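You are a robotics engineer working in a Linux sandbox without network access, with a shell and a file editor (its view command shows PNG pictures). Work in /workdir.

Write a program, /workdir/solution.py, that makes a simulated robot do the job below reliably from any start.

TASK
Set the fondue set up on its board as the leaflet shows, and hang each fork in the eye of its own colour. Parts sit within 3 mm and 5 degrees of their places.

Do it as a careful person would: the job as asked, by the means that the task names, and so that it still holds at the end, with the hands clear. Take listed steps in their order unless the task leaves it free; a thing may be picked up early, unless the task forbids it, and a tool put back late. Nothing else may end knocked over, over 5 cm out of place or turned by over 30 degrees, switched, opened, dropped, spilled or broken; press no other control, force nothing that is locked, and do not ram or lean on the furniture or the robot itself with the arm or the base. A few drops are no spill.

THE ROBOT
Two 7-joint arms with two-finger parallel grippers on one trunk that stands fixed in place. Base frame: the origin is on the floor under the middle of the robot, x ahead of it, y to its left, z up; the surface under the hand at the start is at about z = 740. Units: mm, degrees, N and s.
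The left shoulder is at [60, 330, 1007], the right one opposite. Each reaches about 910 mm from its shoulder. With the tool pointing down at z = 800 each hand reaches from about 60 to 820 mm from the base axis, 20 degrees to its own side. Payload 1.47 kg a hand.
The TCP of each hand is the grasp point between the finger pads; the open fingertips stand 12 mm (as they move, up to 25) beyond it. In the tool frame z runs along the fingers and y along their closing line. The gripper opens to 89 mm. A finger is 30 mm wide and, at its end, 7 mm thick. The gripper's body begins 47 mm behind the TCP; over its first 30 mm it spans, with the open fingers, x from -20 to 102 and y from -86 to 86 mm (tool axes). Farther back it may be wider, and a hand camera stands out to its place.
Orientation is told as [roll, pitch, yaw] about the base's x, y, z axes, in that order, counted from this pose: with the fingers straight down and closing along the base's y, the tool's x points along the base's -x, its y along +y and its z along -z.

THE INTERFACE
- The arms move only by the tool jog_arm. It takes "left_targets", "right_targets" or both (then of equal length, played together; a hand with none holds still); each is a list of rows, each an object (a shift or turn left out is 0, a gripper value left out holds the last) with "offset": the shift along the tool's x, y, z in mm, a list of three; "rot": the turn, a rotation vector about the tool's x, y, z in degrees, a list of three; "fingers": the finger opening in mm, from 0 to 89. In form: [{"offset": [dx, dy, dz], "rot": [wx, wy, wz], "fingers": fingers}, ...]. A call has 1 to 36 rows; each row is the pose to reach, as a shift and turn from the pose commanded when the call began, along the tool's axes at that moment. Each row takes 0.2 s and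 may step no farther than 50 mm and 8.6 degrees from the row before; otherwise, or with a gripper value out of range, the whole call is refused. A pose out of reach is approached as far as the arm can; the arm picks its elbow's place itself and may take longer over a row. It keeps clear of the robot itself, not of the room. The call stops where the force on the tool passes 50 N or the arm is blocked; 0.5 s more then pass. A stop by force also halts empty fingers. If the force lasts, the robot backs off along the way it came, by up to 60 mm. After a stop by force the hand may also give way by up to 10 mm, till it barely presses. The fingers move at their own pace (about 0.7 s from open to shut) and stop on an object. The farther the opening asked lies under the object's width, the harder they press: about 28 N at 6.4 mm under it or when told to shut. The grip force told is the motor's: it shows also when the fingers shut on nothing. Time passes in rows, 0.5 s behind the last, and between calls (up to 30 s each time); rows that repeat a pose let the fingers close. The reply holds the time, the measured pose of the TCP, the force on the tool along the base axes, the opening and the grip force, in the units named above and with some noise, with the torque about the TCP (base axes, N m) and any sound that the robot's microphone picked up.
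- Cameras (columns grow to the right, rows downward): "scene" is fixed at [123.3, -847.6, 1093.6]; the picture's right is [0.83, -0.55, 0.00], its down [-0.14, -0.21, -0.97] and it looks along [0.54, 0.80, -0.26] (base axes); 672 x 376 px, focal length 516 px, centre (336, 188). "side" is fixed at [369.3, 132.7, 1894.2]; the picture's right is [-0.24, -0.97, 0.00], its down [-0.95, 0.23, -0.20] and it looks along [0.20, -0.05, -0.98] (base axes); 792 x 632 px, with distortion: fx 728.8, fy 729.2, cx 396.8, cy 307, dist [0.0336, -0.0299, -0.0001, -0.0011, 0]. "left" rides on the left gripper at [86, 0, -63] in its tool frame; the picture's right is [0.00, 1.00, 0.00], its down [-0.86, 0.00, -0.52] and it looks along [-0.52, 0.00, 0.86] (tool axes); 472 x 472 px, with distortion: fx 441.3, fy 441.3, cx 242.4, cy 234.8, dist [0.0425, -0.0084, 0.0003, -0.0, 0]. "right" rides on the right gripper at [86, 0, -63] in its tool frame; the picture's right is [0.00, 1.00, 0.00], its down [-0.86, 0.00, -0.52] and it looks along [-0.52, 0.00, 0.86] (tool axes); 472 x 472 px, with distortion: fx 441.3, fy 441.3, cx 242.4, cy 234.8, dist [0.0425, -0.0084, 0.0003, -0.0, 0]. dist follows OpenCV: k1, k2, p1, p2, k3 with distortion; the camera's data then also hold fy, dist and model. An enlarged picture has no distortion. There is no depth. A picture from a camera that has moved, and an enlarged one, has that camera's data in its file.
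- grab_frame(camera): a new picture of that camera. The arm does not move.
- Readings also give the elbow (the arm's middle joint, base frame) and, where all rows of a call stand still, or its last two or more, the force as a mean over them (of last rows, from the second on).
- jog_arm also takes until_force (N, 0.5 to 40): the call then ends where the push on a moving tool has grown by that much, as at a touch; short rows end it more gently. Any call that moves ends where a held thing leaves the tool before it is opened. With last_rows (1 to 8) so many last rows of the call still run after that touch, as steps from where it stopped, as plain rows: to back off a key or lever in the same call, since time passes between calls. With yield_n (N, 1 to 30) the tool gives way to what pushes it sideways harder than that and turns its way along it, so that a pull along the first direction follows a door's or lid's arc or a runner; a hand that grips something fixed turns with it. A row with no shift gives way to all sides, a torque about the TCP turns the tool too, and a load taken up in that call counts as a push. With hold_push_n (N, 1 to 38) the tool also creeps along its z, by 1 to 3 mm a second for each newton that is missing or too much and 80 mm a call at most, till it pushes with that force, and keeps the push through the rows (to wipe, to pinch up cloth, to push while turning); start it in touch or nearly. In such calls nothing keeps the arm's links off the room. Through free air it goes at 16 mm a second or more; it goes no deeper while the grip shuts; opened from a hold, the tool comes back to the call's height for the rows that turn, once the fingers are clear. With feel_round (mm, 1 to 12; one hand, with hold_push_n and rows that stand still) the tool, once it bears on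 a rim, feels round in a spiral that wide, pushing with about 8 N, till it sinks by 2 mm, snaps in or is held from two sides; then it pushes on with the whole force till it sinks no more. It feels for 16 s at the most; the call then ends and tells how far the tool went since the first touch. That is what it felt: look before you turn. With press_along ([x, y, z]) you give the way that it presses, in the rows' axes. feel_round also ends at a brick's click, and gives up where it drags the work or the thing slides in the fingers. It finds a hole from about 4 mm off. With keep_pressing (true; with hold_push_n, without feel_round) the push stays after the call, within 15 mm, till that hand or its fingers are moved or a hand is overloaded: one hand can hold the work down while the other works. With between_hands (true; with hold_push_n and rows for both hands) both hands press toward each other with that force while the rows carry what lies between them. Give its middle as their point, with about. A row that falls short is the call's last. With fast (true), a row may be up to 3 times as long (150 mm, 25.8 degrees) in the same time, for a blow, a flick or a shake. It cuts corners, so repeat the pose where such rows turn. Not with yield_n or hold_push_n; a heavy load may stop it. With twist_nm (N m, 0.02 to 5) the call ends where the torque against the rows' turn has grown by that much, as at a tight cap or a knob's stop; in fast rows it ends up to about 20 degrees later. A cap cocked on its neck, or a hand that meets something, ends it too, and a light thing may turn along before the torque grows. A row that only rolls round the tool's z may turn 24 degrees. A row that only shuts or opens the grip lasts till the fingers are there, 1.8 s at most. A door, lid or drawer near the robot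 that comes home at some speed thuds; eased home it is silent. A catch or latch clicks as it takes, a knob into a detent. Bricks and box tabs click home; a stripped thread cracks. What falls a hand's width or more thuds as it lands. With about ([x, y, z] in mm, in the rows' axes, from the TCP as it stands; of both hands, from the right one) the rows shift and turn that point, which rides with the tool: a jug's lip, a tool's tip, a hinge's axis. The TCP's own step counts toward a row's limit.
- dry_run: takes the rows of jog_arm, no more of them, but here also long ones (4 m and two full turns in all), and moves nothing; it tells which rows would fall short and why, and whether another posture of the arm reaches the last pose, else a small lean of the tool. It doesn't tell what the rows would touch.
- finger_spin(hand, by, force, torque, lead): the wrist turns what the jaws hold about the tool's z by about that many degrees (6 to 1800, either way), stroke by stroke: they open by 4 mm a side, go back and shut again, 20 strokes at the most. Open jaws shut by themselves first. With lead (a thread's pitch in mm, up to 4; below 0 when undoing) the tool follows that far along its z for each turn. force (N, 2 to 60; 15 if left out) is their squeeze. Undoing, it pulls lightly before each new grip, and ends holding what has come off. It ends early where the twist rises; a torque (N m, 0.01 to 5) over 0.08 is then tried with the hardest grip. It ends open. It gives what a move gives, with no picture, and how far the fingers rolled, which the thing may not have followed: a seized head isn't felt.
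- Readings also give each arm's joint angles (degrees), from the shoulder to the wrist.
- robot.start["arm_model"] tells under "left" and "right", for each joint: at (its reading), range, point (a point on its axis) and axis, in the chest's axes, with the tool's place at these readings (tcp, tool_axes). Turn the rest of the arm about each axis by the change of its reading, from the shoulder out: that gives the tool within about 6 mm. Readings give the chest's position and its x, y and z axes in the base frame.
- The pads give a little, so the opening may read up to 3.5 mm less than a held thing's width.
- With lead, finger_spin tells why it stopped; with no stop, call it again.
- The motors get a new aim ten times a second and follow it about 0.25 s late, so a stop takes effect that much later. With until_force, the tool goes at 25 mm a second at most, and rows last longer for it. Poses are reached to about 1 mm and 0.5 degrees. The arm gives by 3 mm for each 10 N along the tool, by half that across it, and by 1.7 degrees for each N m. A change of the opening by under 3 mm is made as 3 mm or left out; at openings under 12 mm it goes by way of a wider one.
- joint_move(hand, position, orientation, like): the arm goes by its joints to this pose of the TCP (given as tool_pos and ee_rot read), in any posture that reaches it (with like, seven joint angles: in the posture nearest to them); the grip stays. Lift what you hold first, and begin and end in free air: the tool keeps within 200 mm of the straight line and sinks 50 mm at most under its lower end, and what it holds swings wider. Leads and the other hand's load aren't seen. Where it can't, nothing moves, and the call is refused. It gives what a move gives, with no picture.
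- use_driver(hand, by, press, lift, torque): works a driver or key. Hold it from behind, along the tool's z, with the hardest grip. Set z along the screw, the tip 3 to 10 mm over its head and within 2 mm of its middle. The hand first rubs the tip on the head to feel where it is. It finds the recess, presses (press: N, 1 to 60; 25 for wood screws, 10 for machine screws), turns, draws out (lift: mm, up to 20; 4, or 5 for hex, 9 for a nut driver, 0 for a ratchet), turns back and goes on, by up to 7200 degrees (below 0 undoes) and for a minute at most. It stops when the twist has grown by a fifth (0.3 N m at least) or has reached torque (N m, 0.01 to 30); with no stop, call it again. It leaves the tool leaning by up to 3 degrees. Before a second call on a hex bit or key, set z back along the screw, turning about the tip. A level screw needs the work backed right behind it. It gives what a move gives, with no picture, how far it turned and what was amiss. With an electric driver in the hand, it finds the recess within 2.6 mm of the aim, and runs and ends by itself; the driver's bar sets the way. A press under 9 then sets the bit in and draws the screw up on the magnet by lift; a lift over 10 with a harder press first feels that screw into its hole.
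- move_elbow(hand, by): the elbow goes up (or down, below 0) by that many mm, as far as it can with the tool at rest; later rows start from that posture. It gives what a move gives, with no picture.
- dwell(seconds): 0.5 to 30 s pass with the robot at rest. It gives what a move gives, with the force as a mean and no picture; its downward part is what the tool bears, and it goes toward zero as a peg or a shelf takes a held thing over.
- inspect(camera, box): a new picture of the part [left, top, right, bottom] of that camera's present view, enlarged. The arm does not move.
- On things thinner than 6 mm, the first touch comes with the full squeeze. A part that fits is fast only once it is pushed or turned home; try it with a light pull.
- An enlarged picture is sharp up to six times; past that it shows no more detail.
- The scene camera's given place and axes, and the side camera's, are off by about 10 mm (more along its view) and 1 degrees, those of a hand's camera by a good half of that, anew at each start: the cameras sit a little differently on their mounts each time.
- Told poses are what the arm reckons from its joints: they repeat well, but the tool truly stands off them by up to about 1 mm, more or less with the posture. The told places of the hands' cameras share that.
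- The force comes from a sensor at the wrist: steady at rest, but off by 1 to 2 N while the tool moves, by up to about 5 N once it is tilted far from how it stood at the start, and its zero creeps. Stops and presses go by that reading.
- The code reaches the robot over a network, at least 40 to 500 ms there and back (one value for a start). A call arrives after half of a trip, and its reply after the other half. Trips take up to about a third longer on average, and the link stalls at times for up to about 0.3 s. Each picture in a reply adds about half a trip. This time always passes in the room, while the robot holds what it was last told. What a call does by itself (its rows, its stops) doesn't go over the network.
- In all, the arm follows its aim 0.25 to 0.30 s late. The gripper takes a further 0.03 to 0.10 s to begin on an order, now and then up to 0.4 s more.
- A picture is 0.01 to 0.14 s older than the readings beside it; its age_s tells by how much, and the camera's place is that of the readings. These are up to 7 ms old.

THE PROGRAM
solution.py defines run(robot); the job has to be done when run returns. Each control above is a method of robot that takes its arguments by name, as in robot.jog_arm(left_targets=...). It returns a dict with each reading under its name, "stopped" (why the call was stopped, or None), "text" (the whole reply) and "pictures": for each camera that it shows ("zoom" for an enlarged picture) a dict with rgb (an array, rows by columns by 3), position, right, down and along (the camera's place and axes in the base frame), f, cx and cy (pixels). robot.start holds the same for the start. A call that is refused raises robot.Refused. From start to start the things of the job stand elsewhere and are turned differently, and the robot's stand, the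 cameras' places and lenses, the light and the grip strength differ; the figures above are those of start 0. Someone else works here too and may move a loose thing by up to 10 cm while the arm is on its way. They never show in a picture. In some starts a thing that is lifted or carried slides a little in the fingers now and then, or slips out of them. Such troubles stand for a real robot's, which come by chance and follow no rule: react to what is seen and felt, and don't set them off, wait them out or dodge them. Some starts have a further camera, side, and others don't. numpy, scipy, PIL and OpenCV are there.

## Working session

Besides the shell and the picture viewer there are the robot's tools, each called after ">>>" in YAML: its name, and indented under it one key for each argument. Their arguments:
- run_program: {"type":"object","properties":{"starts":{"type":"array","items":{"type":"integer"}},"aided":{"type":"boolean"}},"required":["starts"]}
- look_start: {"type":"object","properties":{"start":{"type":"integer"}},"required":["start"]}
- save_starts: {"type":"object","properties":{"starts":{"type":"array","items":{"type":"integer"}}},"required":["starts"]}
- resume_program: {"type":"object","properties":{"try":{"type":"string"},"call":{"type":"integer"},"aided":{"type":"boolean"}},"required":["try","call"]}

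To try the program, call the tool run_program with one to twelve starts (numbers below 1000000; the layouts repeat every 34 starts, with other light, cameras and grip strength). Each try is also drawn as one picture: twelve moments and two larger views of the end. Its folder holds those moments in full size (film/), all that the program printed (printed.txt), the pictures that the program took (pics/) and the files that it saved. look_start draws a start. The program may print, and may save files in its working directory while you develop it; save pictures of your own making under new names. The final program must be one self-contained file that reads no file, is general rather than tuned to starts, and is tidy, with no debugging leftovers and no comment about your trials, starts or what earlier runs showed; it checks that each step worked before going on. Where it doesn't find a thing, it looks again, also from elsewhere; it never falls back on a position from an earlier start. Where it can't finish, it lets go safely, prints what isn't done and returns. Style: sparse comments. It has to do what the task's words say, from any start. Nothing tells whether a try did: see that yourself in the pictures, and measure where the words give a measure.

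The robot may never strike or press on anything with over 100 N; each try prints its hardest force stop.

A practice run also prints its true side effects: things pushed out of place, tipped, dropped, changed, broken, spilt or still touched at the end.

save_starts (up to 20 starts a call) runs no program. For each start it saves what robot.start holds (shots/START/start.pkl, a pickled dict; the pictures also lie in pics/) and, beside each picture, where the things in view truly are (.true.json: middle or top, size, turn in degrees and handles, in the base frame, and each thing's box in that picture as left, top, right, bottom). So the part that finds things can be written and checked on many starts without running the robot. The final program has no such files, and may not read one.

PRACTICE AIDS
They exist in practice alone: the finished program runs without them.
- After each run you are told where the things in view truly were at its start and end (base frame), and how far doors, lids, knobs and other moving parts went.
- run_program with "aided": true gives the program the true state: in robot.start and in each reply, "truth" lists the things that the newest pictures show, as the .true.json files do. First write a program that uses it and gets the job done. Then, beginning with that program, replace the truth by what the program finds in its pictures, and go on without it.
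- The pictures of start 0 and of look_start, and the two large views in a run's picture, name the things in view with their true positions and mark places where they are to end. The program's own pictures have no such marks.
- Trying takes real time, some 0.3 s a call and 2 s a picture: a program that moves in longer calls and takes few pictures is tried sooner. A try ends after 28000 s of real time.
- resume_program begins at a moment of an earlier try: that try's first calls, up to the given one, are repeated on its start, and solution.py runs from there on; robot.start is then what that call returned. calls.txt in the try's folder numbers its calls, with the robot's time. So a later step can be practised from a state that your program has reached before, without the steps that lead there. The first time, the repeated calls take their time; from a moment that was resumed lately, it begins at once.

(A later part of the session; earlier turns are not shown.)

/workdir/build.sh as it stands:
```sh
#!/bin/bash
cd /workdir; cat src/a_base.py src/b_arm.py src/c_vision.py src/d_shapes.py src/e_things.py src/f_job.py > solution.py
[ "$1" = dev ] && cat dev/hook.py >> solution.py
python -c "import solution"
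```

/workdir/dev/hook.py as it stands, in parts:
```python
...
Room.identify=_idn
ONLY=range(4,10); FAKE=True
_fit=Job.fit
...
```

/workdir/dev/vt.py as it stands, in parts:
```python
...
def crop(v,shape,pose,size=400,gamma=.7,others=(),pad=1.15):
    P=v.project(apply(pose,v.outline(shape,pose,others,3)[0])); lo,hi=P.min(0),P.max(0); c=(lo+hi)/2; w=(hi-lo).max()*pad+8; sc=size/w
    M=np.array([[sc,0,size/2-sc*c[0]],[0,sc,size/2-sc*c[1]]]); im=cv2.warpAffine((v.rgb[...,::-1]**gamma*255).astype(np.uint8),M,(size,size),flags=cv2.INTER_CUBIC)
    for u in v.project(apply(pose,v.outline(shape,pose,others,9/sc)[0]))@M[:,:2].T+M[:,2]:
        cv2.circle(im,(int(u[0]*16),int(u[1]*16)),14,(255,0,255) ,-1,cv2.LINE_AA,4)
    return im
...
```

>>> run_program:
  starts: [133,136,137]
  aided: true

```text
start 133: the program ran to its end; ended at 525 s after 274 calls; force stops 0; side effects: none; picture: runs/040_start133/film.png
truly, at the start (base frame, mm): fondue board middle [667.0, 39.0, 812.0], turned -87.0 degrees; stove leg middle [708.0, -215.0, 785.0], turned -95.0 degrees; stove leg middle [705.0, -254.0, 785.0], turned -95.0 degrees; stove leg middle [701.0, -294.0, 785.0], turned -95.0 degrees; burner bowl middle [454.0, 48.0, 753.0], turned -6.0 degrees; fuel tin middle [477.0, 143.0, 756.0], turned -20.0 degrees; burner cover middle [494.0, -69.0, 747.0], turned -105.0 degrees; burner snuffer middle [734.0, -373.0, 752.0], turned -60.0 degrees; stove ring middle [508.0, 292.0, 756.0], turned -78.0 degrees; fondue pot middle [707.0, 518.0, 775.0], turned 142.0 degrees; splash guard middle [699.0, 294.0, 753.0], turned -90.0 degrees; red fondue fork middle [517.0, -275.0, 761.0], turned -79.0 degrees; yellow fondue fork middle [499.0, -175.0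, 761.0], turned -79.0 degrees; green fondue fork middle [530.0, -342.0, 761.0], turned -79.0 degrees; blue fondue fork middle [511.0, -242.0, 761.0], turned -79.0 degrees; white fondue fork middle [505.0, -209.0, 761.0], turned -79.0 degrees
truly, at the end (base frame, mm): fondue board middle [667.0, 39.0, 812.0], turned -87.0 degrees; stove leg middle [726.0, 104.0, 800.0], turned -12.0 degrees; stove leg middle [635.0, 46.0, 800.0], turned -99.0 degrees; stove leg middle [631.0, 153.0, 800.0], turned -58.0 degrees; burner bowl middle [454.0, 48.0, 753.0], turned -6.0 degrees; fuel tin middle [477.0, 143.0, 756.0], turned -20.0 degrees; burner cover middle [494.0, -69.0, 747.0], turned -105.0 degrees; burner snuffer middle [734.0, -373.0, 752.0], turned -60.0 degrees; stove ring middle [674.0, 101.0, 834.0], turned -88.0 degrees; fondue pot middle [633.0, 99.0, 864.0], turned -87.0 degrees; splash guard middle [665.0, 101.0, 901.0], turned -108.0 degrees; red fondue fork middle [517.0, -275.0, 761.0], turned -79.0 degrees; yellow fondue fork middle [499.0, -175.0, 761.0], turned -79.0 degrees; green fondue fork middle [530.0, -342.0, 761.0], turned -79.0 degrees; blue fondue fork middle [511.0, -242.0, 761.0], turned -79.0 degrees; white fondue fork middle [505.0, -209.0, 761.0], turned -79.0 degrees
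[60]   slat [501.3 291.2] -77
[139]   SETBACK look stove_ring in transfer: it has tipped between the pads 
[151]   slat [500.2 291. ] -79
[151]   found stove ring loose rel [-193.9 -156.6  -78. ] lean 0.0 yaw 8.7 err[ 0.  -0.1 -0. ] 
[185]   SETBACK look pot in confirm: it is not as it was -0.02/0.63
[198]   found pot loose rel [  32.6 -374.1  -90. ] lean 0.0 yaw -127.6 err[-0.   0.3 -0. ] 
[255]   slat [501.2 291.1] -79
[269]   set down slat [551.3 346.2 740. ] lean 0
[273]   slat [549.  344.5] -13
[273]   put back True [551.3 346.2] -12
Not done: burner bowl, fuel tin, burner cover, snuffer, green fork, yellow fork, blue fork, red fork, white fork, purple fork
rss 486 time 525

start 136: the program ran to its end; ended at 545 s after 288 calls; force stops 0; side effects: none; picture: runs/040_start136/film.png
truly, at the start (base frame, mm): fondue board middle [680.0, -10.0, 812.0], turned -87.0 degrees; stove leg middle [733.0, -222.0, 785.0], turned -72.0 degrees; stove leg middle [745.0, -260.0, 785.0], turned -72.0 degrees; stove leg middle [757.0, -298.0, 785.0], turned -72.0 degrees; burner bowl middle [453.0, 136.0, 753.0], turned -83.0 degrees; fuel tin middle [519.0, -90.0, 756.0], turned 99.0 degrees; burner cover middle [447.0, 3.0, 747.0], turned -14.0 degrees; burner snuffer middle [751.0, -472.0, 752.0], turned 34.0 degrees; stove ring middle [484.0, 261.0, 756.0], turned -94.0 degrees; fondue pot middle [589.0, 451.0, 775.0], turned -74.0 degrees; splash guard middle [694.0, 250.0, 753.0], turned -104.0 degrees; red fondue fork middle [531.0, -314.0, 761.0], turned -93.0 degrees; yellow fondue fork middle [537.0, -213.0, 761.0], turned -93.0 degrees; green fondue fork middle [528.0, -382.0, 761.0], turned -93.0 degrees; blue fondue fork middle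 [533.0, -280.0, 761.0], turned -93.0 degrees; white fondue fork middle [535.0, -247.0, 761.0], turned -93.0 degrees
truly, at the end (base frame, mm): fondue board middle [680.0, -10.0, 812.0], turned -87.0 degrees; stove leg middle [738.0, 55.0, 800.0], turned -51.0 degrees; stove leg middle [648.0, -3.0, 800.0], turned -79.0 degrees; stove leg middle [643.0, 104.0, 800.0], turned -98.0 degrees; burner bowl middle [453.0, 136.0, 753.0], turned -83.0 degrees; fuel tin middle [519.0, -90.0, 756.0], turned 99.0 degrees; burner cover middle [447.0, 3.0, 747.0], turned -14.0 degrees; burner snuffer middle [751.0, -472.0, 752.0], turned 34.0 degrees; stove ring middle [686.0, 52.0, 834.0], turned -87.0 degrees; fondue pot middle [646.0, 49.0, 864.0], turned -86.0 degrees; splash guard middle [677.0, 52.0, 901.0], turned -121.0 degrees; red fondue fork middle [531.0, -314.0, 761.0], turned -93.0 degrees; yellow fondue fork middle [537.0, -213.0, 761.0], turned -93.0 degrees; green fondue fork middle [528.0, -382.0, 761.0], turned -93.0 degrees; blue fondue fork middle [533.0, -280.0, 761.0], turned -93.0 degrees; white fondue fork middle [535.0, -247.0, 761.0], turned -93.0 degrees
[61]   slat [476.5 263. ] -92
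[158]   SETBACK look stove_ring in transfer: it has tipped between the pads 
[169]   slat [473.9 262.6] -92
[169]   found stove ring loose rel [-209.3 -148.2  -80.3] lean 6.8 yaw -1.7 err[-1.4 -0.   1.7] 
[253]   slat [479.5 260. ] -94
[263]    [stopped] left the tool moved [18. 10. 45.] gap 0.0
[269]   slat [493.7 270.6] 81
[283]   set down slat [526.5 318.  740. ] lean 0
[287]   slat [524.7 318.9] -23
[287]   put back True [526.5 318. ] -27
Not done: burner bowl, fuel tin, burner cover, snuffer, green fork, yellow fork, blue fork, red fork, white fork, purple fork
rss 498 time 544

start 137: the program ran to its end; ended at 561 s after 315 calls; force stops 0; side effects: none; picture: runs/040_start137/film.png
truly, at the start (base frame, mm): fondue board middle [547.0, 43.0, 812.0], turned -92.0 degrees; stove leg middle [618.0, -180.0, 785.0], turned -63.0 degrees; stove leg middle [636.0, -216.0, 785.0], turned -63.0 degrees; stove leg middle [654.0, -252.0, 785.0], turned -63.0 degrees; burner bowl middle [338.0, 67.0, 753.0], turned 159.0 degrees; fuel tin middle [316.0, -130.0, 756.0], turned 5.0 degrees; burner cover middle [380.0, -40.0, 747.0], turned 74.0 degrees; burner snuffer middle [648.0, -346.0, 752.0], turned 32.0 degrees; stove ring middle [457.0, 346.0, 756.0], turned -77.0 degrees; fondue pot middle [575.0, 557.0, 775.0], turned -168.0 degrees; splash guard middle [677.0, 342.0, 753.0], turned -12.0 degrees; red fondue fork middle [451.0, -312.0, 761.0], turned -102.0 degrees; yellow fondue fork middle [473.0, -212.0, 761.0], turned -102.0 degrees; green fondue fork middle [437.0, -378.0, 761.0], turned -102.0 degrees; blue fondue fork middle [459.0, -279.0, 761.0], turned -102.0 degrees; white fondue fork middle [466.0, -245.0, 761.0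], turned -102.0 degrees
truly, at the end (base frame, mm): fondue board middle [547.0, 43.0, 812.0], turned -92.0 degrees; stove leg middle [611.0, 103.0, 800.0], turned -43.0 degrees; stove leg middle [519.0, 159.0, 800.0], turned -39.0 degrees; stove leg middle [517.0, 52.0, 800.0], turned -90.0 degrees; burner bowl middle [338.0, 67.0, 753.0], turned 159.0 degrees; fuel tin middle [316.0, -130.0, 756.0], turned 5.0 degrees; burner cover middle [380.0, -40.0, 747.0], turned 74.0 degrees; stove ring middle [559.0, 104.0, 834.0], turned -92.0 degrees; fondue pot middle [518.0, 104.0, 865.0], turned -91.0 degrees; splash guard middle [550.0, 104.0, 902.0], turned -43.0 degrees; red fondue fork middle [451.0, -312.0, 761.0], turned -102.0 degrees; yellow fondue fork middle [473.0, -212.0, 761.0], turned -102.0 degrees; green fondue fork middle [437.0, -378.0, 761.0], turned -102.0 degrees; blue fondue fork middle [459.0, -279.0, 761.0], turned -102.0 degrees; white fondue fork middle [466.0, -245.0, 761.0], turned -102.0 degrees; purple fondue fork middle [444.0, -345.0, 761.0], turned -102.0 degrees
[59]   slat [449.1 345.3] -76
[157]   SETBACK look stove_ring in transfer: it has tipped between the pads 
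[169]   slat [450.6 344.5] -76
[169]   found stove ring loose rel [-235.6 -109.8  -78. ] lean 0.0 yaw 14.6 err[0.1 0.1 0. ] 
[235]   SETBACK look splash_guard in confirm: it is not as it was -0.01/0.65
[247]   found splash guard loose rel [-291.5   31.8 -149. ] lean 0.0 yaw 92.0 err[ 0.2 -0.3  0. ] 
[258]    [stopped] left the tool moved [ -8. -61.  45.] gap 22.1
[259]   SETBACK look splash_guard in transfer: slip 
[273]   found splash guard loose rel [-295.6   28.3 -149. ] lean 0.0 yaw 92.8 err[-0.1 -0.   0. ] 
[296]   slat [451.5 348.6] -77
[310]   set down slat [499.1 400.3 740. ] lean 0
[314]   slat [496.5 396.7] -11
[314]   put back True [499.1 400.3] -11
Not done: burner bowl, fuel tin, burner cover, snuffer, green fork, yellow fork, blue fork, red fork, white fork, purple fork
rss 496 time 561
```

```bash
cd /workdir && sed -i 's/ONLY=range(4,10); FAKE=True/ONLY=range(99); FAKE=False/' dev/hook.py && ./build.sh && cp solution.py dev/final_v10.py && cp -r src dev/src_v10 && grep -n -i -E "truth|open\(|pickle|hook|debug|TODO|aided" solution.py; diff dev/final_v9.py solution.py
```

```text
1074,1076c1074,1079
< SLAT_TOP = np.vstack([segment((-60, y, 0), (60, y, 0), 12) for y in (13, -13)])
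< SLAT = Shape(paint=[("pale", SLAT_TOP), ("not table", SLAT_TOP), ("not pale", SLAT_TOP * (1.25, 2, 1)),
<                     ("not pale", np.array([(x, y, 0) for x in (66, -66) for y in (10, 0, -10)]))])
---
> SLAT_TOP = np.vstack([segment((-60, y, 12), (60, y, 12), 12) for y in (13, -13)])
> SLAT = Shape(  # the ring is laid out on it
>     lines=polygon([(60, 19, 12), (60, -19, 12), (-60, -19, 12), (-60, 19, 12)]),
>     paint=[("pale", SLAT_TOP), ("not table", SLAT_TOP), ("not pale", SLAT_TOP * (1.25, 2, 1)),
>            ("not pale", np.array([(x, y, 12) for x in (66, -66) for y in (10, 0, -10)]))],
>     reach=60)
1367a1371
>         self.slat = None  # as it was laid out
1369c1373
<         self.surveyed = self.board_in_doubt = False
---
>         self.surveyed = self.board_in_doubt = self.slat_in_doubt = False
1583,1585c1587,1588
<             stages = [((91, 91, 90), (7, 7, 9)), ((6, 6, 8), (2, 2, 2))]
<             slat, score = best_painted(views, SLAT, shift(*pose[:2, 3], TABLE + 12), stages, self.brink + 15)
<             if score > 0.72:
---
>             with suppress(Setback):
>                 slat = self.find_slat(views, pose, 91)
1586a1590,1597
>                 self.slat = slat if self.slat is None else self.slat
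> 
>     def find_slat(self, views, near, span):
>         stages = [((span, span, 90), (7, 7, 9)), ((6, 6, 8), (2, 2, 2))]
>         slat, score = best_painted(views, SLAT, shift(*near[:2, 3], TABLE), stages, self.brink + 15)
>         if score < 0.72:
>             raise Setback("the slat is not to be seen")
>         return slat
1717a1729,1735
> def trails(view, kind, held):
>     """Whether a thing that is held by its rim has tipped so far that it touches down."""
>     span, spread = (0, 0, 4, 44, 12, 0), (3, 3, 3, 3, 3, 3)
>     pose = track(view, kind.shape.bare, view.tool @ held, span, spread, view.tool @ shift(z=12), lever=50).pose
>     return lean_of(pose) > 14 and pose[2, 3] - kind.depth(pose) < TABLE + 18
> 
> 
1868a1887,1896
>     def carry(self, hand, kind, held, way):
>         """The ring goes in short stretches: once it tips between the pads, it would sweep the table."""
>         for stretch in np.split(way, (1, 2, 4, 6) if kind.shape is RING else ()):
>             hand.move(*stretch @ inverse(held), pace=25)
>             if not hand.holds:
>                 raise Setback("it has slipped")
>             if kind.shape is RING and trails(hand.look(), kind, held):
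>                 self.withdraw(hand)
>                 raise Setback("it has tipped between the pads")
> 
1881c1909,1910
<         return slid if merit(slid) > merit(firm) + doubt else firm
---
>         behind = [(Backdrop(view.facing(self.scene(), self.board, 2)[0]), self.board)]
>         return slid if merit(slid, behind) > merit(firm, behind) + doubt else firm
1989,1992c2018
<             for stretch in np.array_split(way, 3 if kind.shape is RING else 1):
<                 hand.move(*stretch @ inverse(held), pace=25)
<                 if not hand.holds:
<                     raise Setback("it has slipped")
---
>             self.carry(hand, kind, held, way)
2001a2028
>             self.slat_in_doubt = self.slat is not None
2074a2102,2121
>     def put_slat_back(self):
>         """A part that slips may knock the ring's slat aside; tells whether it ends where it was laid out."""
>         grips = [Grip(0.35 * tilt, pinch(bearing, tilt, 2, 11, 38), 38, 56) for bearing in (0, 180) for tilt in (0, 20)]
>         slat = Thing("slat", Kind(SLAT, 63, (0, 12), 12, 0, grips, []), inverse(self.board) @ self.slat, looks=SLAT)
>         next(thing for thing in self.things if thing.kind.shape is RING).holder = []
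>         for distance in (340, 440) * 4:
>             try:
>                 slat.pose = self.find_slat([self.view_of(self.slat[:3, 3], distance)], self.slat, 182)
>                 if offset(slat.pose, self.slat) < 35 and abs(wrap(yaw_of(slat.pose) - yaw_of(self.slat), 180)) < 20:
>                     return True
>                 plan = self.plan_carry(slat, self.slat, 180, grips)
>                 if plan:
>                     held, (_, way, end) = self.pick(plan, slat), plan.choice
>                     self.carry(plan.hand, slat.kind, held, way)
>                     self.set_down(plan.hand, slat, end, held)
>             except Setback:
>                 for hand in set(self.hands) - self.parked:
>                     self.withdraw(hand)
>         return False
> 
2082c2129,2131
<                     return
---
>                     break
>         if self.slat_in_doubt and not self.put_slat_back():
>             print("The ring's slat could not be put back.")
```

>>> run_program:
  starts: [307,308,309,310,311,312]

```text
start 307: the program ran to its end; ended at 1146 s after 598 calls; force stops 0; side effects: none; picture: runs/041_start307/film.png
truly, at the start (base frame, mm): fondue board middle [547.0, 43.0, 812.0], turned -92.0 degrees; stove leg middle [618.0, -180.0, 785.0], turned -63.0 degrees; stove leg middle [636.0, -216.0, 785.0], turned -63.0 degrees; stove leg middle [654.0, -252.0, 785.0], turned -63.0 degrees; burner bowl middle [338.0, 67.0, 753.0], turned 159.0 degrees; fuel tin middle [316.0, -130.0, 756.0], turned 5.0 degrees; burner cover middle [380.0, -40.0, 747.0], turned 74.0 degrees; burner snuffer middle [648.0, -346.0, 752.0], turned 32.0 degrees; stove ring middle [457.0, 346.0, 756.0], turned -77.0 degrees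; fondue pot middle [575.0, 557.0, 775.0], turned -168.0 degrees; splash guard middle [677.0, 342.0, 753.0], turned -12.0 degrees; red fondue fork middle [451.0, -312.0, 761.0], turned -102.0 degrees; yellow fondue fork middle [473.0, -212.0, 761.0], turned -102.0 degrees; green fondue fork middle [437.0, -378.0, 761.0], turned -102.0 degrees; blue fondue fork middle [459.0, -279.0, 761.0], turned -102.0 degrees; white fondue fork middle [466.0, -245.0, 761.0], turned -102.0 degrees
truly, at the end (base frame, mm): fondue board middle [547.0, 43.0, 812.0], turned -92.0 degrees; stove leg middle [611.0, 102.0, 800.0], turned -40.0 degrees; stove leg middle [516.0, 52.0, 800.0], turned -64.0 degrees; stove leg middle [519.0, 159.0, 800.0], turned -23.0 degrees; burner bowl middle [549.0, 104.0, 773.0], turned 177.0 degrees; fuel tin middle [549.0, 105.0, 780.0], turned 22.0 degrees; burner cover middle [549.0, 104.0, 793.0], turned 74.0 degrees; burner snuffer middle [549.0, 105.0, 806.0], turned 75.0 degrees; stove ring middle [559.0, 104.0, 834.0], turned -92.0 degrees; fondue pot middle [518.0, 105.0, 864.0], turned -91.0 degrees; splash guard middle [549.0, 104.0, 901.0], turned -38.0 degrees; red fondue fork middle [543.0, -93.0, 862.0], turned 116.0 degrees; yellow fondue fork middle [575.0, -77.0, 862.0], turned 131.0 degrees; green fondue fork middle [577.0, -41.0, 862.0], turned 119.0 degrees; blue fondue fork middle [545.0, -22.0, 862.0], turned 108.0 degrees; white fondue fork middle [513.0, -38.0, 862.0], turned 138.0 degrees
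The fondue set is up.

start 308: the program ran to its end; ended at 959 s after 529 calls; force stops 0; side effects: none; picture: runs/041_start308/film.png
truly, at the start (base frame, mm): fondue board middle [679.0, -60.0, 812.0], turned -87.0 degrees; stove leg middle [758.0, -285.0, 785.0], turned -94.0 degrees; stove leg middle [755.0, -325.0, 785.0], turned -94.0 degrees; stove leg middle [752.0, -365.0, 785.0], turned -94.0 degrees; burner bowl middle [400.0, -62.0, 753.0], turned 59.0 degrees; fuel tin middle [491.0, 8.0, 756.0], turned 99.0 degrees; burner cover middle [524.0, -126.0, 747.0], turned -2.0 degrees; burner snuffer middle [671.0, -505.0, 752.0], turned -142.0 degrees; stove ring middle [504.0, 207.0, 756.0], turned -54.0 degrees; fondue pot middle [688.0, 434.0, 775.0], turned 173.0 degrees; splash guard middle [683.0, 213.0, 753.0], turned -92.0 degrees; red fondue fork middle [523.0, -403.0, 761.0], turned -87.0 degrees; yellow fondue fork middle [518.0, -301.0, 761.0], turned -87.0 degrees; green fondue fork middle [526.0, -471.0, 761.0], turned -87.0 degrees; blue fondue fork middle [521.0, -369.0, 761.0], turned -87.0 degrees; white fondue fork middle [519.0, -335.0, 761.0], turned -87.0 degrees
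truly, at the end (base frame, mm): fondue board middle [679.0, -60.0, 812.0], turned -87.0 degrees; stove leg middle [641.0, 54.0, 800.0], turned -124.0 degrees; stove leg middle [648.0, -54.0, 800.0], turned -130.0 degrees; stove leg middle [737.0, 6.0, 800.0], turned -65.0 degrees; burner bowl middle [676.0, 1.0, 773.0], turned 80.0 degrees; fuel tin middle [676.0, 2.0, 780.0], turned 88.0 degrees; burner cover middle [676.0, 1.0, 793.0], turned -15.0 degrees; burner snuffer middle [676.0, 2.0, 806.0], turned -107.0 degrees; stove ring middle [685.0, 2.0, 834.0], turned -87.0 degrees; fondue pot middle [646.0, -1.0, 864.0], turned -86.0 degrees; splash guard middle [677.0, 2.0, 901.0], turned -109.0 degrees; red fondue fork middle [687.0, -196.0, 862.0], turned 87.0 degrees; yellow fondue fork middle [718.0, -176.0, 862.0], turned 103.0 degrees; green fondue fork middle [716.0, -140.0, 862.0], turned 91.0 degrees; blue fondue fork middle [683.0, -124.0, 862.0], turned 123.0 degrees; white fondue fork middle [655.0, -143.0, 862.0], turned 108.0 degrees
The fondue set is up.

start 309: the program ran to its end; ended at 874 s after 448 calls; force stops 0; side effects: none; picture: runs/041_start309/film.png
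truly, at the start (base frame, mm): fondue board middle [660.0, -50.0, 812.0], turned -90.0 degrees; stove leg middle [722.0, -305.0, 785.0], turned -96.0 degrees; stove leg middle [717.0, -345.0, 785.0], turned -96.0 degrees; stove leg middle [713.0, -384.0, 785.0], turned -96.0 degrees; burner bowl middle [495.0, -41.0, 753.0], turned 170.0 degrees; fuel tin middle [455.0, -179.0, 756.0], turned -111.0 degrees; burner cover middle [495.0, 59.0, 747.0], turned -7.0 degrees; burner snuffer middle [749.0, -563.0, 752.0], turned 147.0 degrees; stove ring middle [484.0, 214.0, 756.0], turned -88.0 degrees; fondue pot middle [641.0, 409.0, 775.0], turned 96.0 degrees; splash guard middle [709.0, 235.0, 753.0], turned -86.0 degrees; red fondue fork middle [556.0, -360.0, 761.0], turned -102.0 degrees; yellow fondue fork middle [577.0, -260.0, 761.0], turned -102.0 degrees; green fondue fork middle [541.0, -426.0, 761.0], turned -102.0 degrees; blue fondue fork middle [563.0, -327.0, 761.0], turned -102.0 degrees; white fondue fork middle [570.0, -294.0, 761.0], turned -102.0 degrees
truly, at the end (base frame, mm): fondue board middle [660.0, -50.0, 812.0], turned -90.0 degrees; stove leg middle [629.0, 66.0, 800.0], turned -64.0 degrees; stove leg middle [629.0, -41.0, 800.0], turned -99.0 degrees; stove leg middle [722.0, 12.0, 800.0], turned -65.0 degrees; burner bowl middle [660.0, 12.0, 773.0], turned -117.0 degrees; fuel tin middle [661.0, 11.0, 780.0], turned -87.0 degrees; burner cover middle [661.0, 11.0, 793.0], turned -4.0 degrees; burner snuffer middle [661.0, 12.0, 806.0], turned -135.0 degrees; stove ring middle [670.0, 12.0, 834.0], turned -90.0 degrees; fondue pot middle [629.0, 11.0, 864.0], turned -90.0 degrees; splash guard middle [660.0, 12.0, 901.0],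 turned -106.0 degrees; red fondue fork middle [661.0, -186.0, 862.0], turned 119.0 degrees; yellow fondue fork middle [691.0, -168.0, 862.0], turned 119.0 degrees; green fondue fork middle [692.0, -133.0, 862.0], turned 107.0 degrees; blue fondue fork middle [661.0, -114.0, 862.0], turned 110.0 degrees; white fondue fork middle [631.0, -132.0, 862.0], turned 124.0 degrees
The fondue set is up.

start 310: the program ran to its end; ended at 968 s after 499 calls; force stops 0; side effects: none; picture: runs/041_start310/film.png
truly, at the start (base frame, mm): fondue board middle [572.0, 97.0, 812.0], turned -91.0 degrees; stove leg middle [653.0, -138.0, 785.0], turned -77.0 degrees; stove leg middle [661.0, -177.0, 785.0], turned -77.0 degrees; stove leg middle [670.0, -216.0, 785.0], turned -77.0 degrees; burner bowl middle [387.0, 148.0, 753.0], turned -118.0 degrees; fuel tin middle [375.0, 1.0, 756.0], turned 94.0 degrees; burner cover middle [333.0, -143.0, 747.0], turned 39.0 degrees; burner snuffer middle [457.0, -409.0, 752.0], turned 133.0 degrees; stove ring middle [367.0, 350.0, 756.0], turned -91.0 degrees; fondue pot middle [501.0, 582.0, 775.0], turned 126.0 degrees; splash guard middle [577.0, 375.0, 753.0], turned -95.0 degrees; red fondue fork middle [509.0, -221.0, 761.0], turned -84.0 degrees; yellow fondue fork middle [499.0, -119.0, 761.0], turned -84.0 degrees; green fondue fork middle [516.0, -288.0, 761.0], turned -84.0 degrees; blue fondue fork middle [506.0, -187.0, 761.0], turned -84.0 degrees; white fondue fork middle [502.0, -153.0, 761.0], turned -84.0 degrees
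truly, at the end (base frame, mm): fondue board middle [572.0, 97.0, 812.0], turned -91.0 degrees; stove leg middle [542.0, 213.0, 800.0], turned -53.0 degrees; stove leg middle [634.0, 158.0, 800.0], turned -24.0 degrees; stove leg middle [541.0, 106.0, 800.0], turned -61.0 degrees; burner bowl middle [573.0, 158.0, 773.0], turned -108.0 degrees; fuel tin middle [573.0, 158.0, 780.0], turned 62.0 degrees; burner cover middle [574.0, 158.0, 793.0], turned 80.0 degrees; burner snuffer middle [574.0, 159.0, 806.0], turned -172.0 degrees; stove ring middle [582.0, 159.0, 834.0], turned -90.0 degrees; fondue pot middle [542.0, 159.0, 864.0], turned -90.0 degrees; splash guard middle [572.0, 160.0, 901.0], turned -118.0 degrees; red fondue fork middle [569.0, -40.0, 862.0], turned 54.0 degrees; yellow fondue fork middle [601.0, -22.0, 862.0], turned 87.0 degrees; green fondue fork middle [602.0, 13.0, 862.0], turned 45.0 degrees; blue fondue fork middle [572.0, 33.0, 862.0], turned 60.0 degrees; white fondue fork middle [540.0, 14.0, 862.0], turned 57.0 degrees
The fondue set is up.

start 311: the program ran to its end; ended at 900 s after 458 calls; force stops 0; side effects: none; picture: runs/041_start311/film.png
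truly, at the start (base frame, mm): fondue board middle [579.0, -56.0, 812.0], turned -92.0 degrees; stove leg middle [614.0, -295.0, 785.0], turned -71.0 degrees; stove leg middle [627.0, -333.0, 785.0], turned -71.0 degrees; stove leg middle [640.0, -371.0, 785.0], turned -71.0 degrees; burner bowl middle [396.0, 28.0, 753.0], turned 110.0 degrees; fuel tin middle [398.0, -79.0, 756.0], turned -44.0 degrees; burner cover middle [377.0, -168.0, 747.0], turned -23.0 degrees; burner snuffer middle [389.0, -548.0, 752.0], turned 157.0 degrees; stove ring middle [377.0, 219.0, 756.0], turned -103.0 degrees; fondue pot middle [554.0, 392.0, 775.0], turned 0.0 degrees; splash guard middle [549.0, 197.0, 753.0], turned -101.0 degrees; red fondue fork middle [405.0, -364.0, 761.0], turned -93.0 degrees; yellow fondue fork middle [410.0, -262.0, 761.0], turned -93.0 degrees; green fondue fork middle [401.0, -432.0, 761.0], turned -93.0 degrees; blue fondue fork middle [407.0, -330.0, 761.0], turned -93.0 degrees; white fondue fork middle [408.0, -296.0, 761.0], turned -93.0 degrees
truly, at the end (base frame, mm): fondue board middle [579.0, -56.0, 812.0], turned -92.0 degrees; stove leg middle [548.0, -47.0, 800.0], turned -75.0 degrees; stove leg middle [643.0, 3.0, 800.0], turned -41.0 degrees; stove leg middle [552.0, 61.0, 800.0], turned -29.0 degrees; burner bowl middle [581.0, 6.0, 773.0], turned 120.0 degrees; fuel tin middle [582.0, 5.0, 780.0], turned -26.0 degrees; burner cover middle [582.0, 5.0, 793.0], turned -58.0 degrees; burner snuffer middle [582.0, 6.0, 806.0], turned -77.0 degrees; stove ring middle [591.0, 5.0, 834.0], turned -92.0 degrees; fondue pot middle [549.0, 6.0, 864.0], turned -91.0 degrees; splash guard middle [582.0, 5.0, 901.0], turned -58.0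 degrees; red fondue fork middle [574.0, -192.0, 862.0], turned 120.0 degrees; yellow fondue fork middle [607.0, -176.0, 862.0], turned 91.0 degrees; green fondue fork middle [608.0, -140.0, 862.0], turned 124.0 degrees; blue fondue fork middle [577.0, -120.0, 862.0], turned 112.0 degrees; white fondue fork middle [546.0, -137.0, 862.0], turned 97.0 degrees
The fondue set is up.

start 312: the program ran to its end; ended at 1028 s after 494 calls; force stops 0; side effects: none; picture: runs/041_start312/film.png
truly, at the start (base frame, mm): fondue board middle [677.0, 96.0, 812.0], turned -91.0 degrees; stove leg middle [742.0, -132.0, 785.0], turned -113.0 degrees; stove leg middle [726.0, -169.0, 785.0], turned -113.0 degrees; stove leg middle [710.0, -205.0, 785.0], turned -113.0 degrees; burner bowl middle [523.0, 19.0, 753.0], turned 76.0 degrees; fuel tin middle [507.0, 105.0, 756.0], turned -151.0 degrees; burner cover middle [410.0, -15.0, 747.0], turned 71.0 degrees; burner snuffer middle [776.0, -358.0, 752.0], turned -4.0 degrees; stove ring middle [484.0, 340.0, 756.0], turned -87.0 degrees; fondue pot middle [494.0, 562.0, 775.0], turned 171.0 degrees; splash guard middle [722.0, 380.0, 753.0], turned -86.0 degrees; red fondue fork middle [549.0, -231.0, 761.0], turned -85.0 degrees; yellow fondue fork middle [540.0, -130.0, 761.0], turned -85.0 degrees; green fondue fork middle [554.0, -299.0, 761.0], turned -85.0 degrees; blue fondue fork middle [546.0, -197.0, 761.0], turned -85.0 degrees; white fondue fork middle [543.0, -163.0, 761.0], turned -85.0 degrees
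truly, at the end (base frame, mm): fondue board middle [719.0, 71.0, 812.0], turned -92.0 degrees; stove leg middle [691.0, 188.0, 800.0], turned -121.0 degrees; stove leg middle [687.0, 81.0, 800.0], turned -124.0 degrees; stove leg middle [782.0, 131.0, 800.0], turned -93.0 degrees; burner bowl middle [721.0, 133.0, 773.0], turned 94.0 degrees; fuel tin middle [721.0, 133.0, 780.0], turned -141.0 degrees; burner cover middle [721.0, 133.0, 793.0], turned 101.0 degrees; burner snuffer middle [721.0, 133.0, 806.0], turned 33.0 degrees; stove ring middle [714.0, 125.0, 834.0], turned 148.0 degrees; fondue pot middle [689.0, 134.0, 865.0], turned -91.0 degrees; splash guard middle [720.0, 133.0, 902.0], turned -110.0 degrees; red fondue fork middle [715.0, -65.0, 862.0], turned 74.0 degrees; yellow fondue fork middle [748.0, -48.0, 862.0], turned 91.0 degrees; green fondue fork middle [748.0, -13.0, 862.0], turned 48.0 degrees; blue fondue fork middle [717.0, 6.0, 862.0], turned 49.0 degrees; white fondue fork middle [687.0, -9.0, 862.0], turned 102.0 degrees
The fondue set is up.
```

```bash
cd /workdir && cat > dev/ends.py <<'E'
# first and last film frame of each run, and the last close hand picture of the forks -> dev/m.png ; lists mishap calls
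import sys,glob
from PIL import Image, ImageDraw
runs=sorted(sum([glob.glob(a) for a in sys.argv[1:]],[]))
M=Image.new('RGB',(1420,300*len(runs)))
for i,r in enumerate(runs):
    f=sorted(glob.glob(r+'/film/*.png'))
    for j,n in enumerate((f[0],f[-1])):
        im=Image.open(n).convert('RGB').crop((0,30,640,373)).resize((560,300),Image.LANCZOS); ImageDraw.Draw(im).text((4,4),r[-12:],fill='red'); M.paste(im,(560*j,300*i))
    p=sorted(glob.glob(r+'/pics/*.png')); z=max(k for k,n in enumerate(p) if 'zoom' in n)
    M.paste(Image.open(p[z+1]).resize((300,300),Image.LANCZOS),(1120,300*i))
    print(r,'dwell at',[l.split()[1] for l in open(r+'/calls.txt') if 'dwell' in l])
M.save('/workdir/dev/m.png')
E
python dev/ends.py 'runs/041*'
```

```text
runs/041_start307 dwell at ['242.3', '301.8', '543.5', '804.4']
runs/041_start308 dwell at []
runs/041_start309 dwell at []
runs/041_start310 dwell at []
runs/041_start311 dwell at []
runs/041_start312 dwell at ['161.3']
```

View /workdir/dev/m.png

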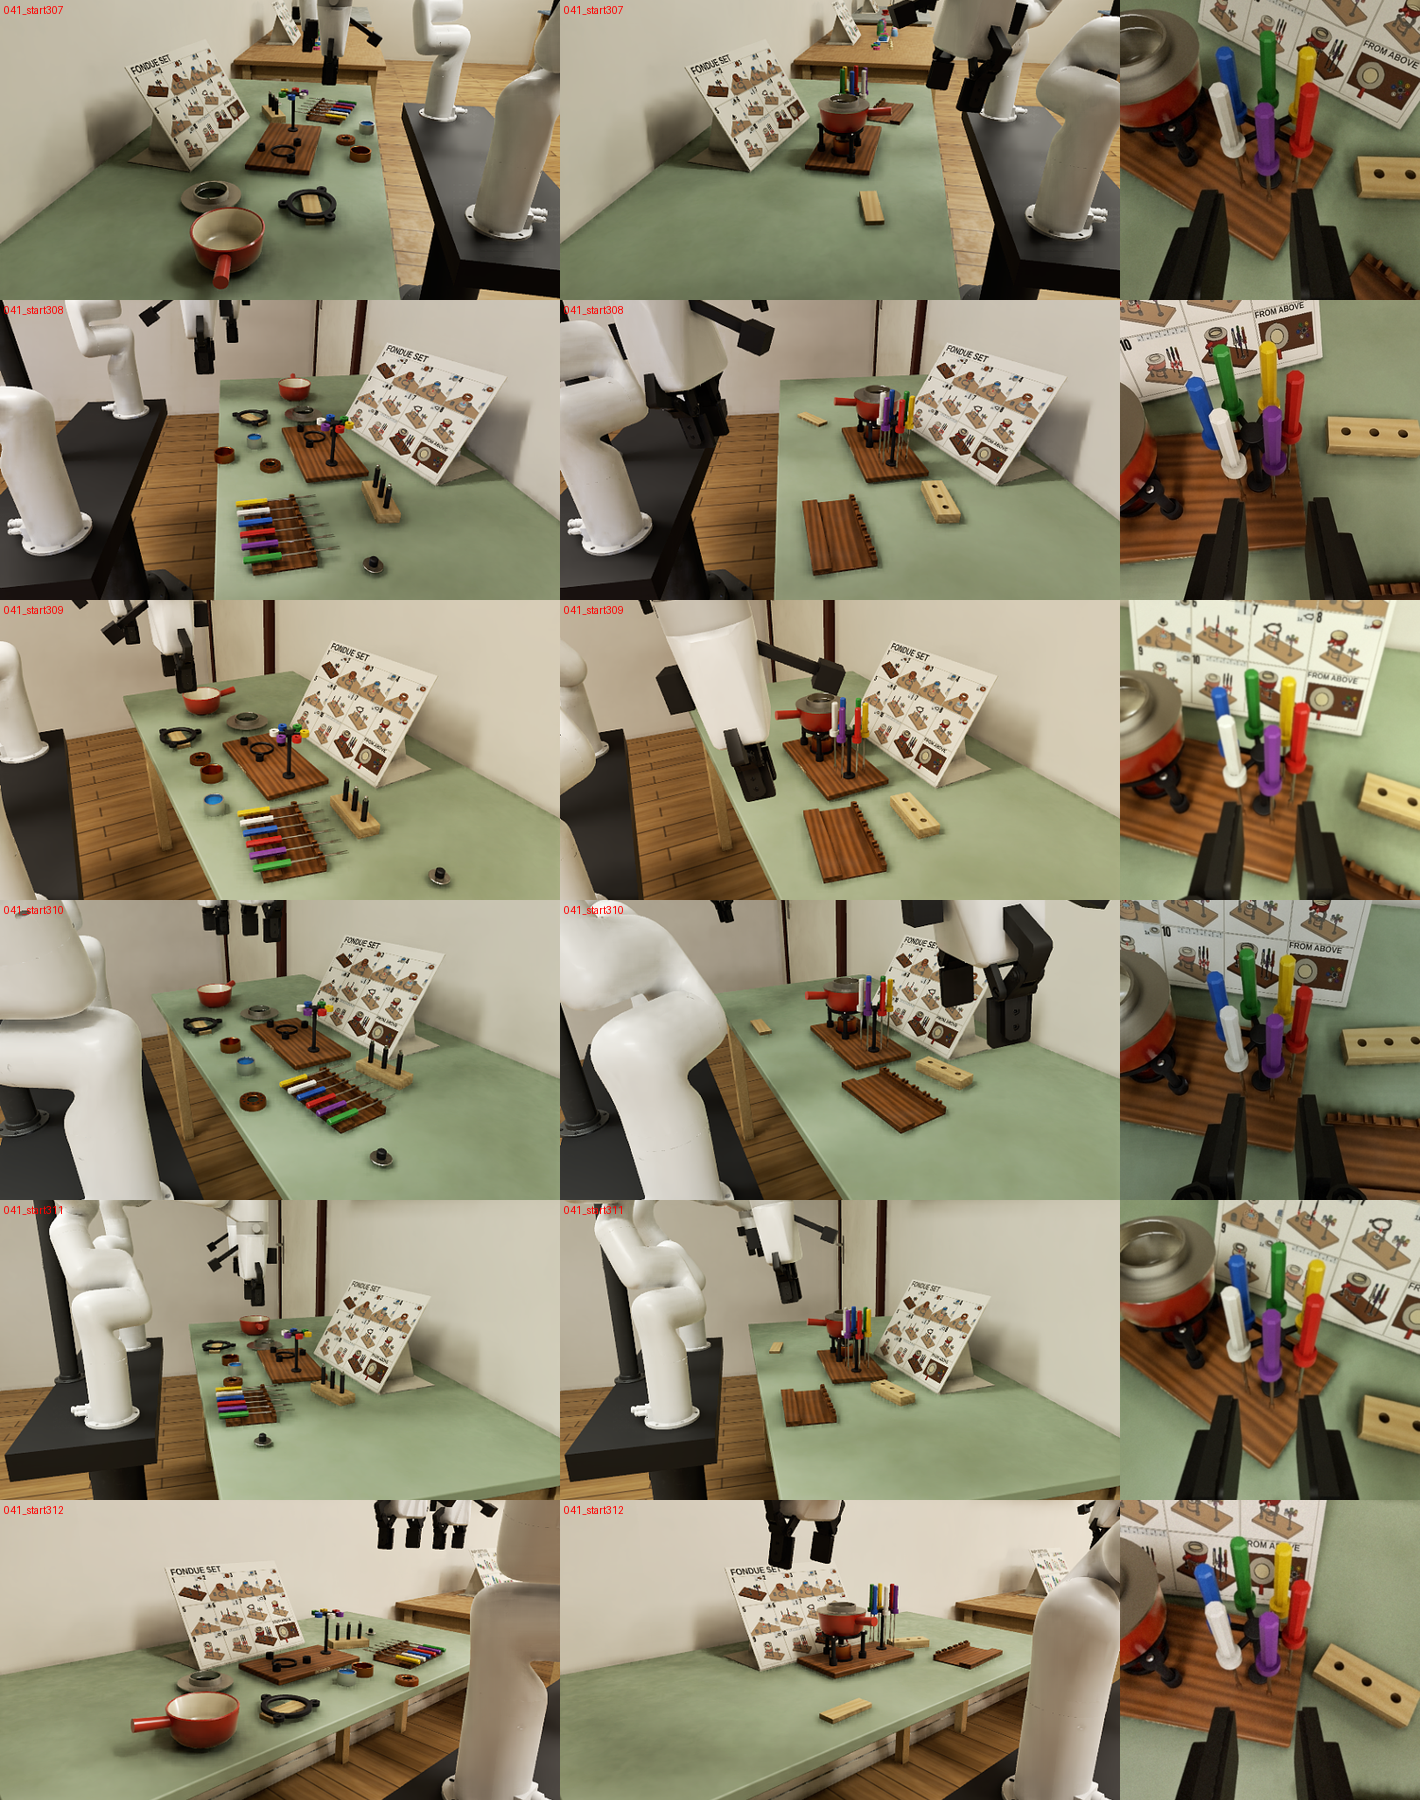

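```bash
cd /workdir && cat > dev/mis.py <<'E'
# for each dwell (mishap in a carry): the two pictures before and the two after -> dev/m.png
import sys,glob
from PIL import Image, ImageDraw
rows=[]
for r in sorted(sum([glob.glob(a) for a in sys.argv[1:]],[])):
    L=[l.split() for l in open(r+'/calls.txt')]
    P=[p for p in sorted(glob.glob(r+'/pics/*.png')) if not p.split('/')[-1].startswith('000')]
    G=[i for i,l in enumerate(L) if l[3] in('grab_frame','inspect')]
    assert len(G)==len(P),(len(G),len(P))
    for i,l in enumerate(L):
        if l[3]=='dwell':
            k=sum(g<i for g in G)
            print(r[-3:],' '.join(x[1]+':'+x[3][:4] for x in L[G[k-1]:G[k]+1]))
            rows.append([(P[j],r[-3:]+' '+L[G[j]][1]+' s') for j in (k-2,k-1,k,k+1,k+2) if j<len(P)])
M=Image.new('RGB',(1400,280*max(1,len(rows))))
for i,row in enumerate(rows):
    for j,(p,t) in enumerate(row):
        im=Image.open(p).convert('RGB').resize((280,280),Image.LANCZOS); ImageDraw.Draw(im).text((4,4),t,fill='red'); M.paste(im,(280*j,280*i))
M.save('/workdir/dev/m.png')
E
python dev/mis.py 'runs/041*'
```

```text
307 231.5:grab 233.1:jog_ 236.6:jog_ 238.3:jog_ 240.6:jog_ 242.3:dwel 243.6:jog_ 246.8:jog_ 248.7:join 250.3:jog_ 251.9:jog_ 252.2:grab
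307 291.6:grab 293.2:jog_ 296.6:jog_ 298.4:jog_ 300.1:jog_ 301.8:dwel 303.1:jog_ 306.3:jog_ 308.0:join 309.7:jog_ 311.3:jog_ 311.5:grab
307 533.5:grab 535.2:jog_ 538.6:jog_ 540.0:jog_ 541.7:jog_ 543.5:dwel 544.7:jog_ 547.4:jog_ 549.8:join 552.2:join 554.6:join 557.1:jog_ 557.4:grab
307 794.2:grab 796.0:jog_ 799.5:jog_ 800.9:jog_ 802.6:jog_ 804.4:dwel 805.5:jog_ 808.4:jog_ 811.6:join 813.2:jog_ 814.9:jog_ 815.2:grab
312 159.0:grab 161.3:dwel 166.0:jog_ 167.4:jog_ 172.2:jog_ 174.0:jog_ 176.4:jog_ 178.9:jog_ 181.2:join 182.9:jog_ 184.6:jog_ 184.9:grab
```

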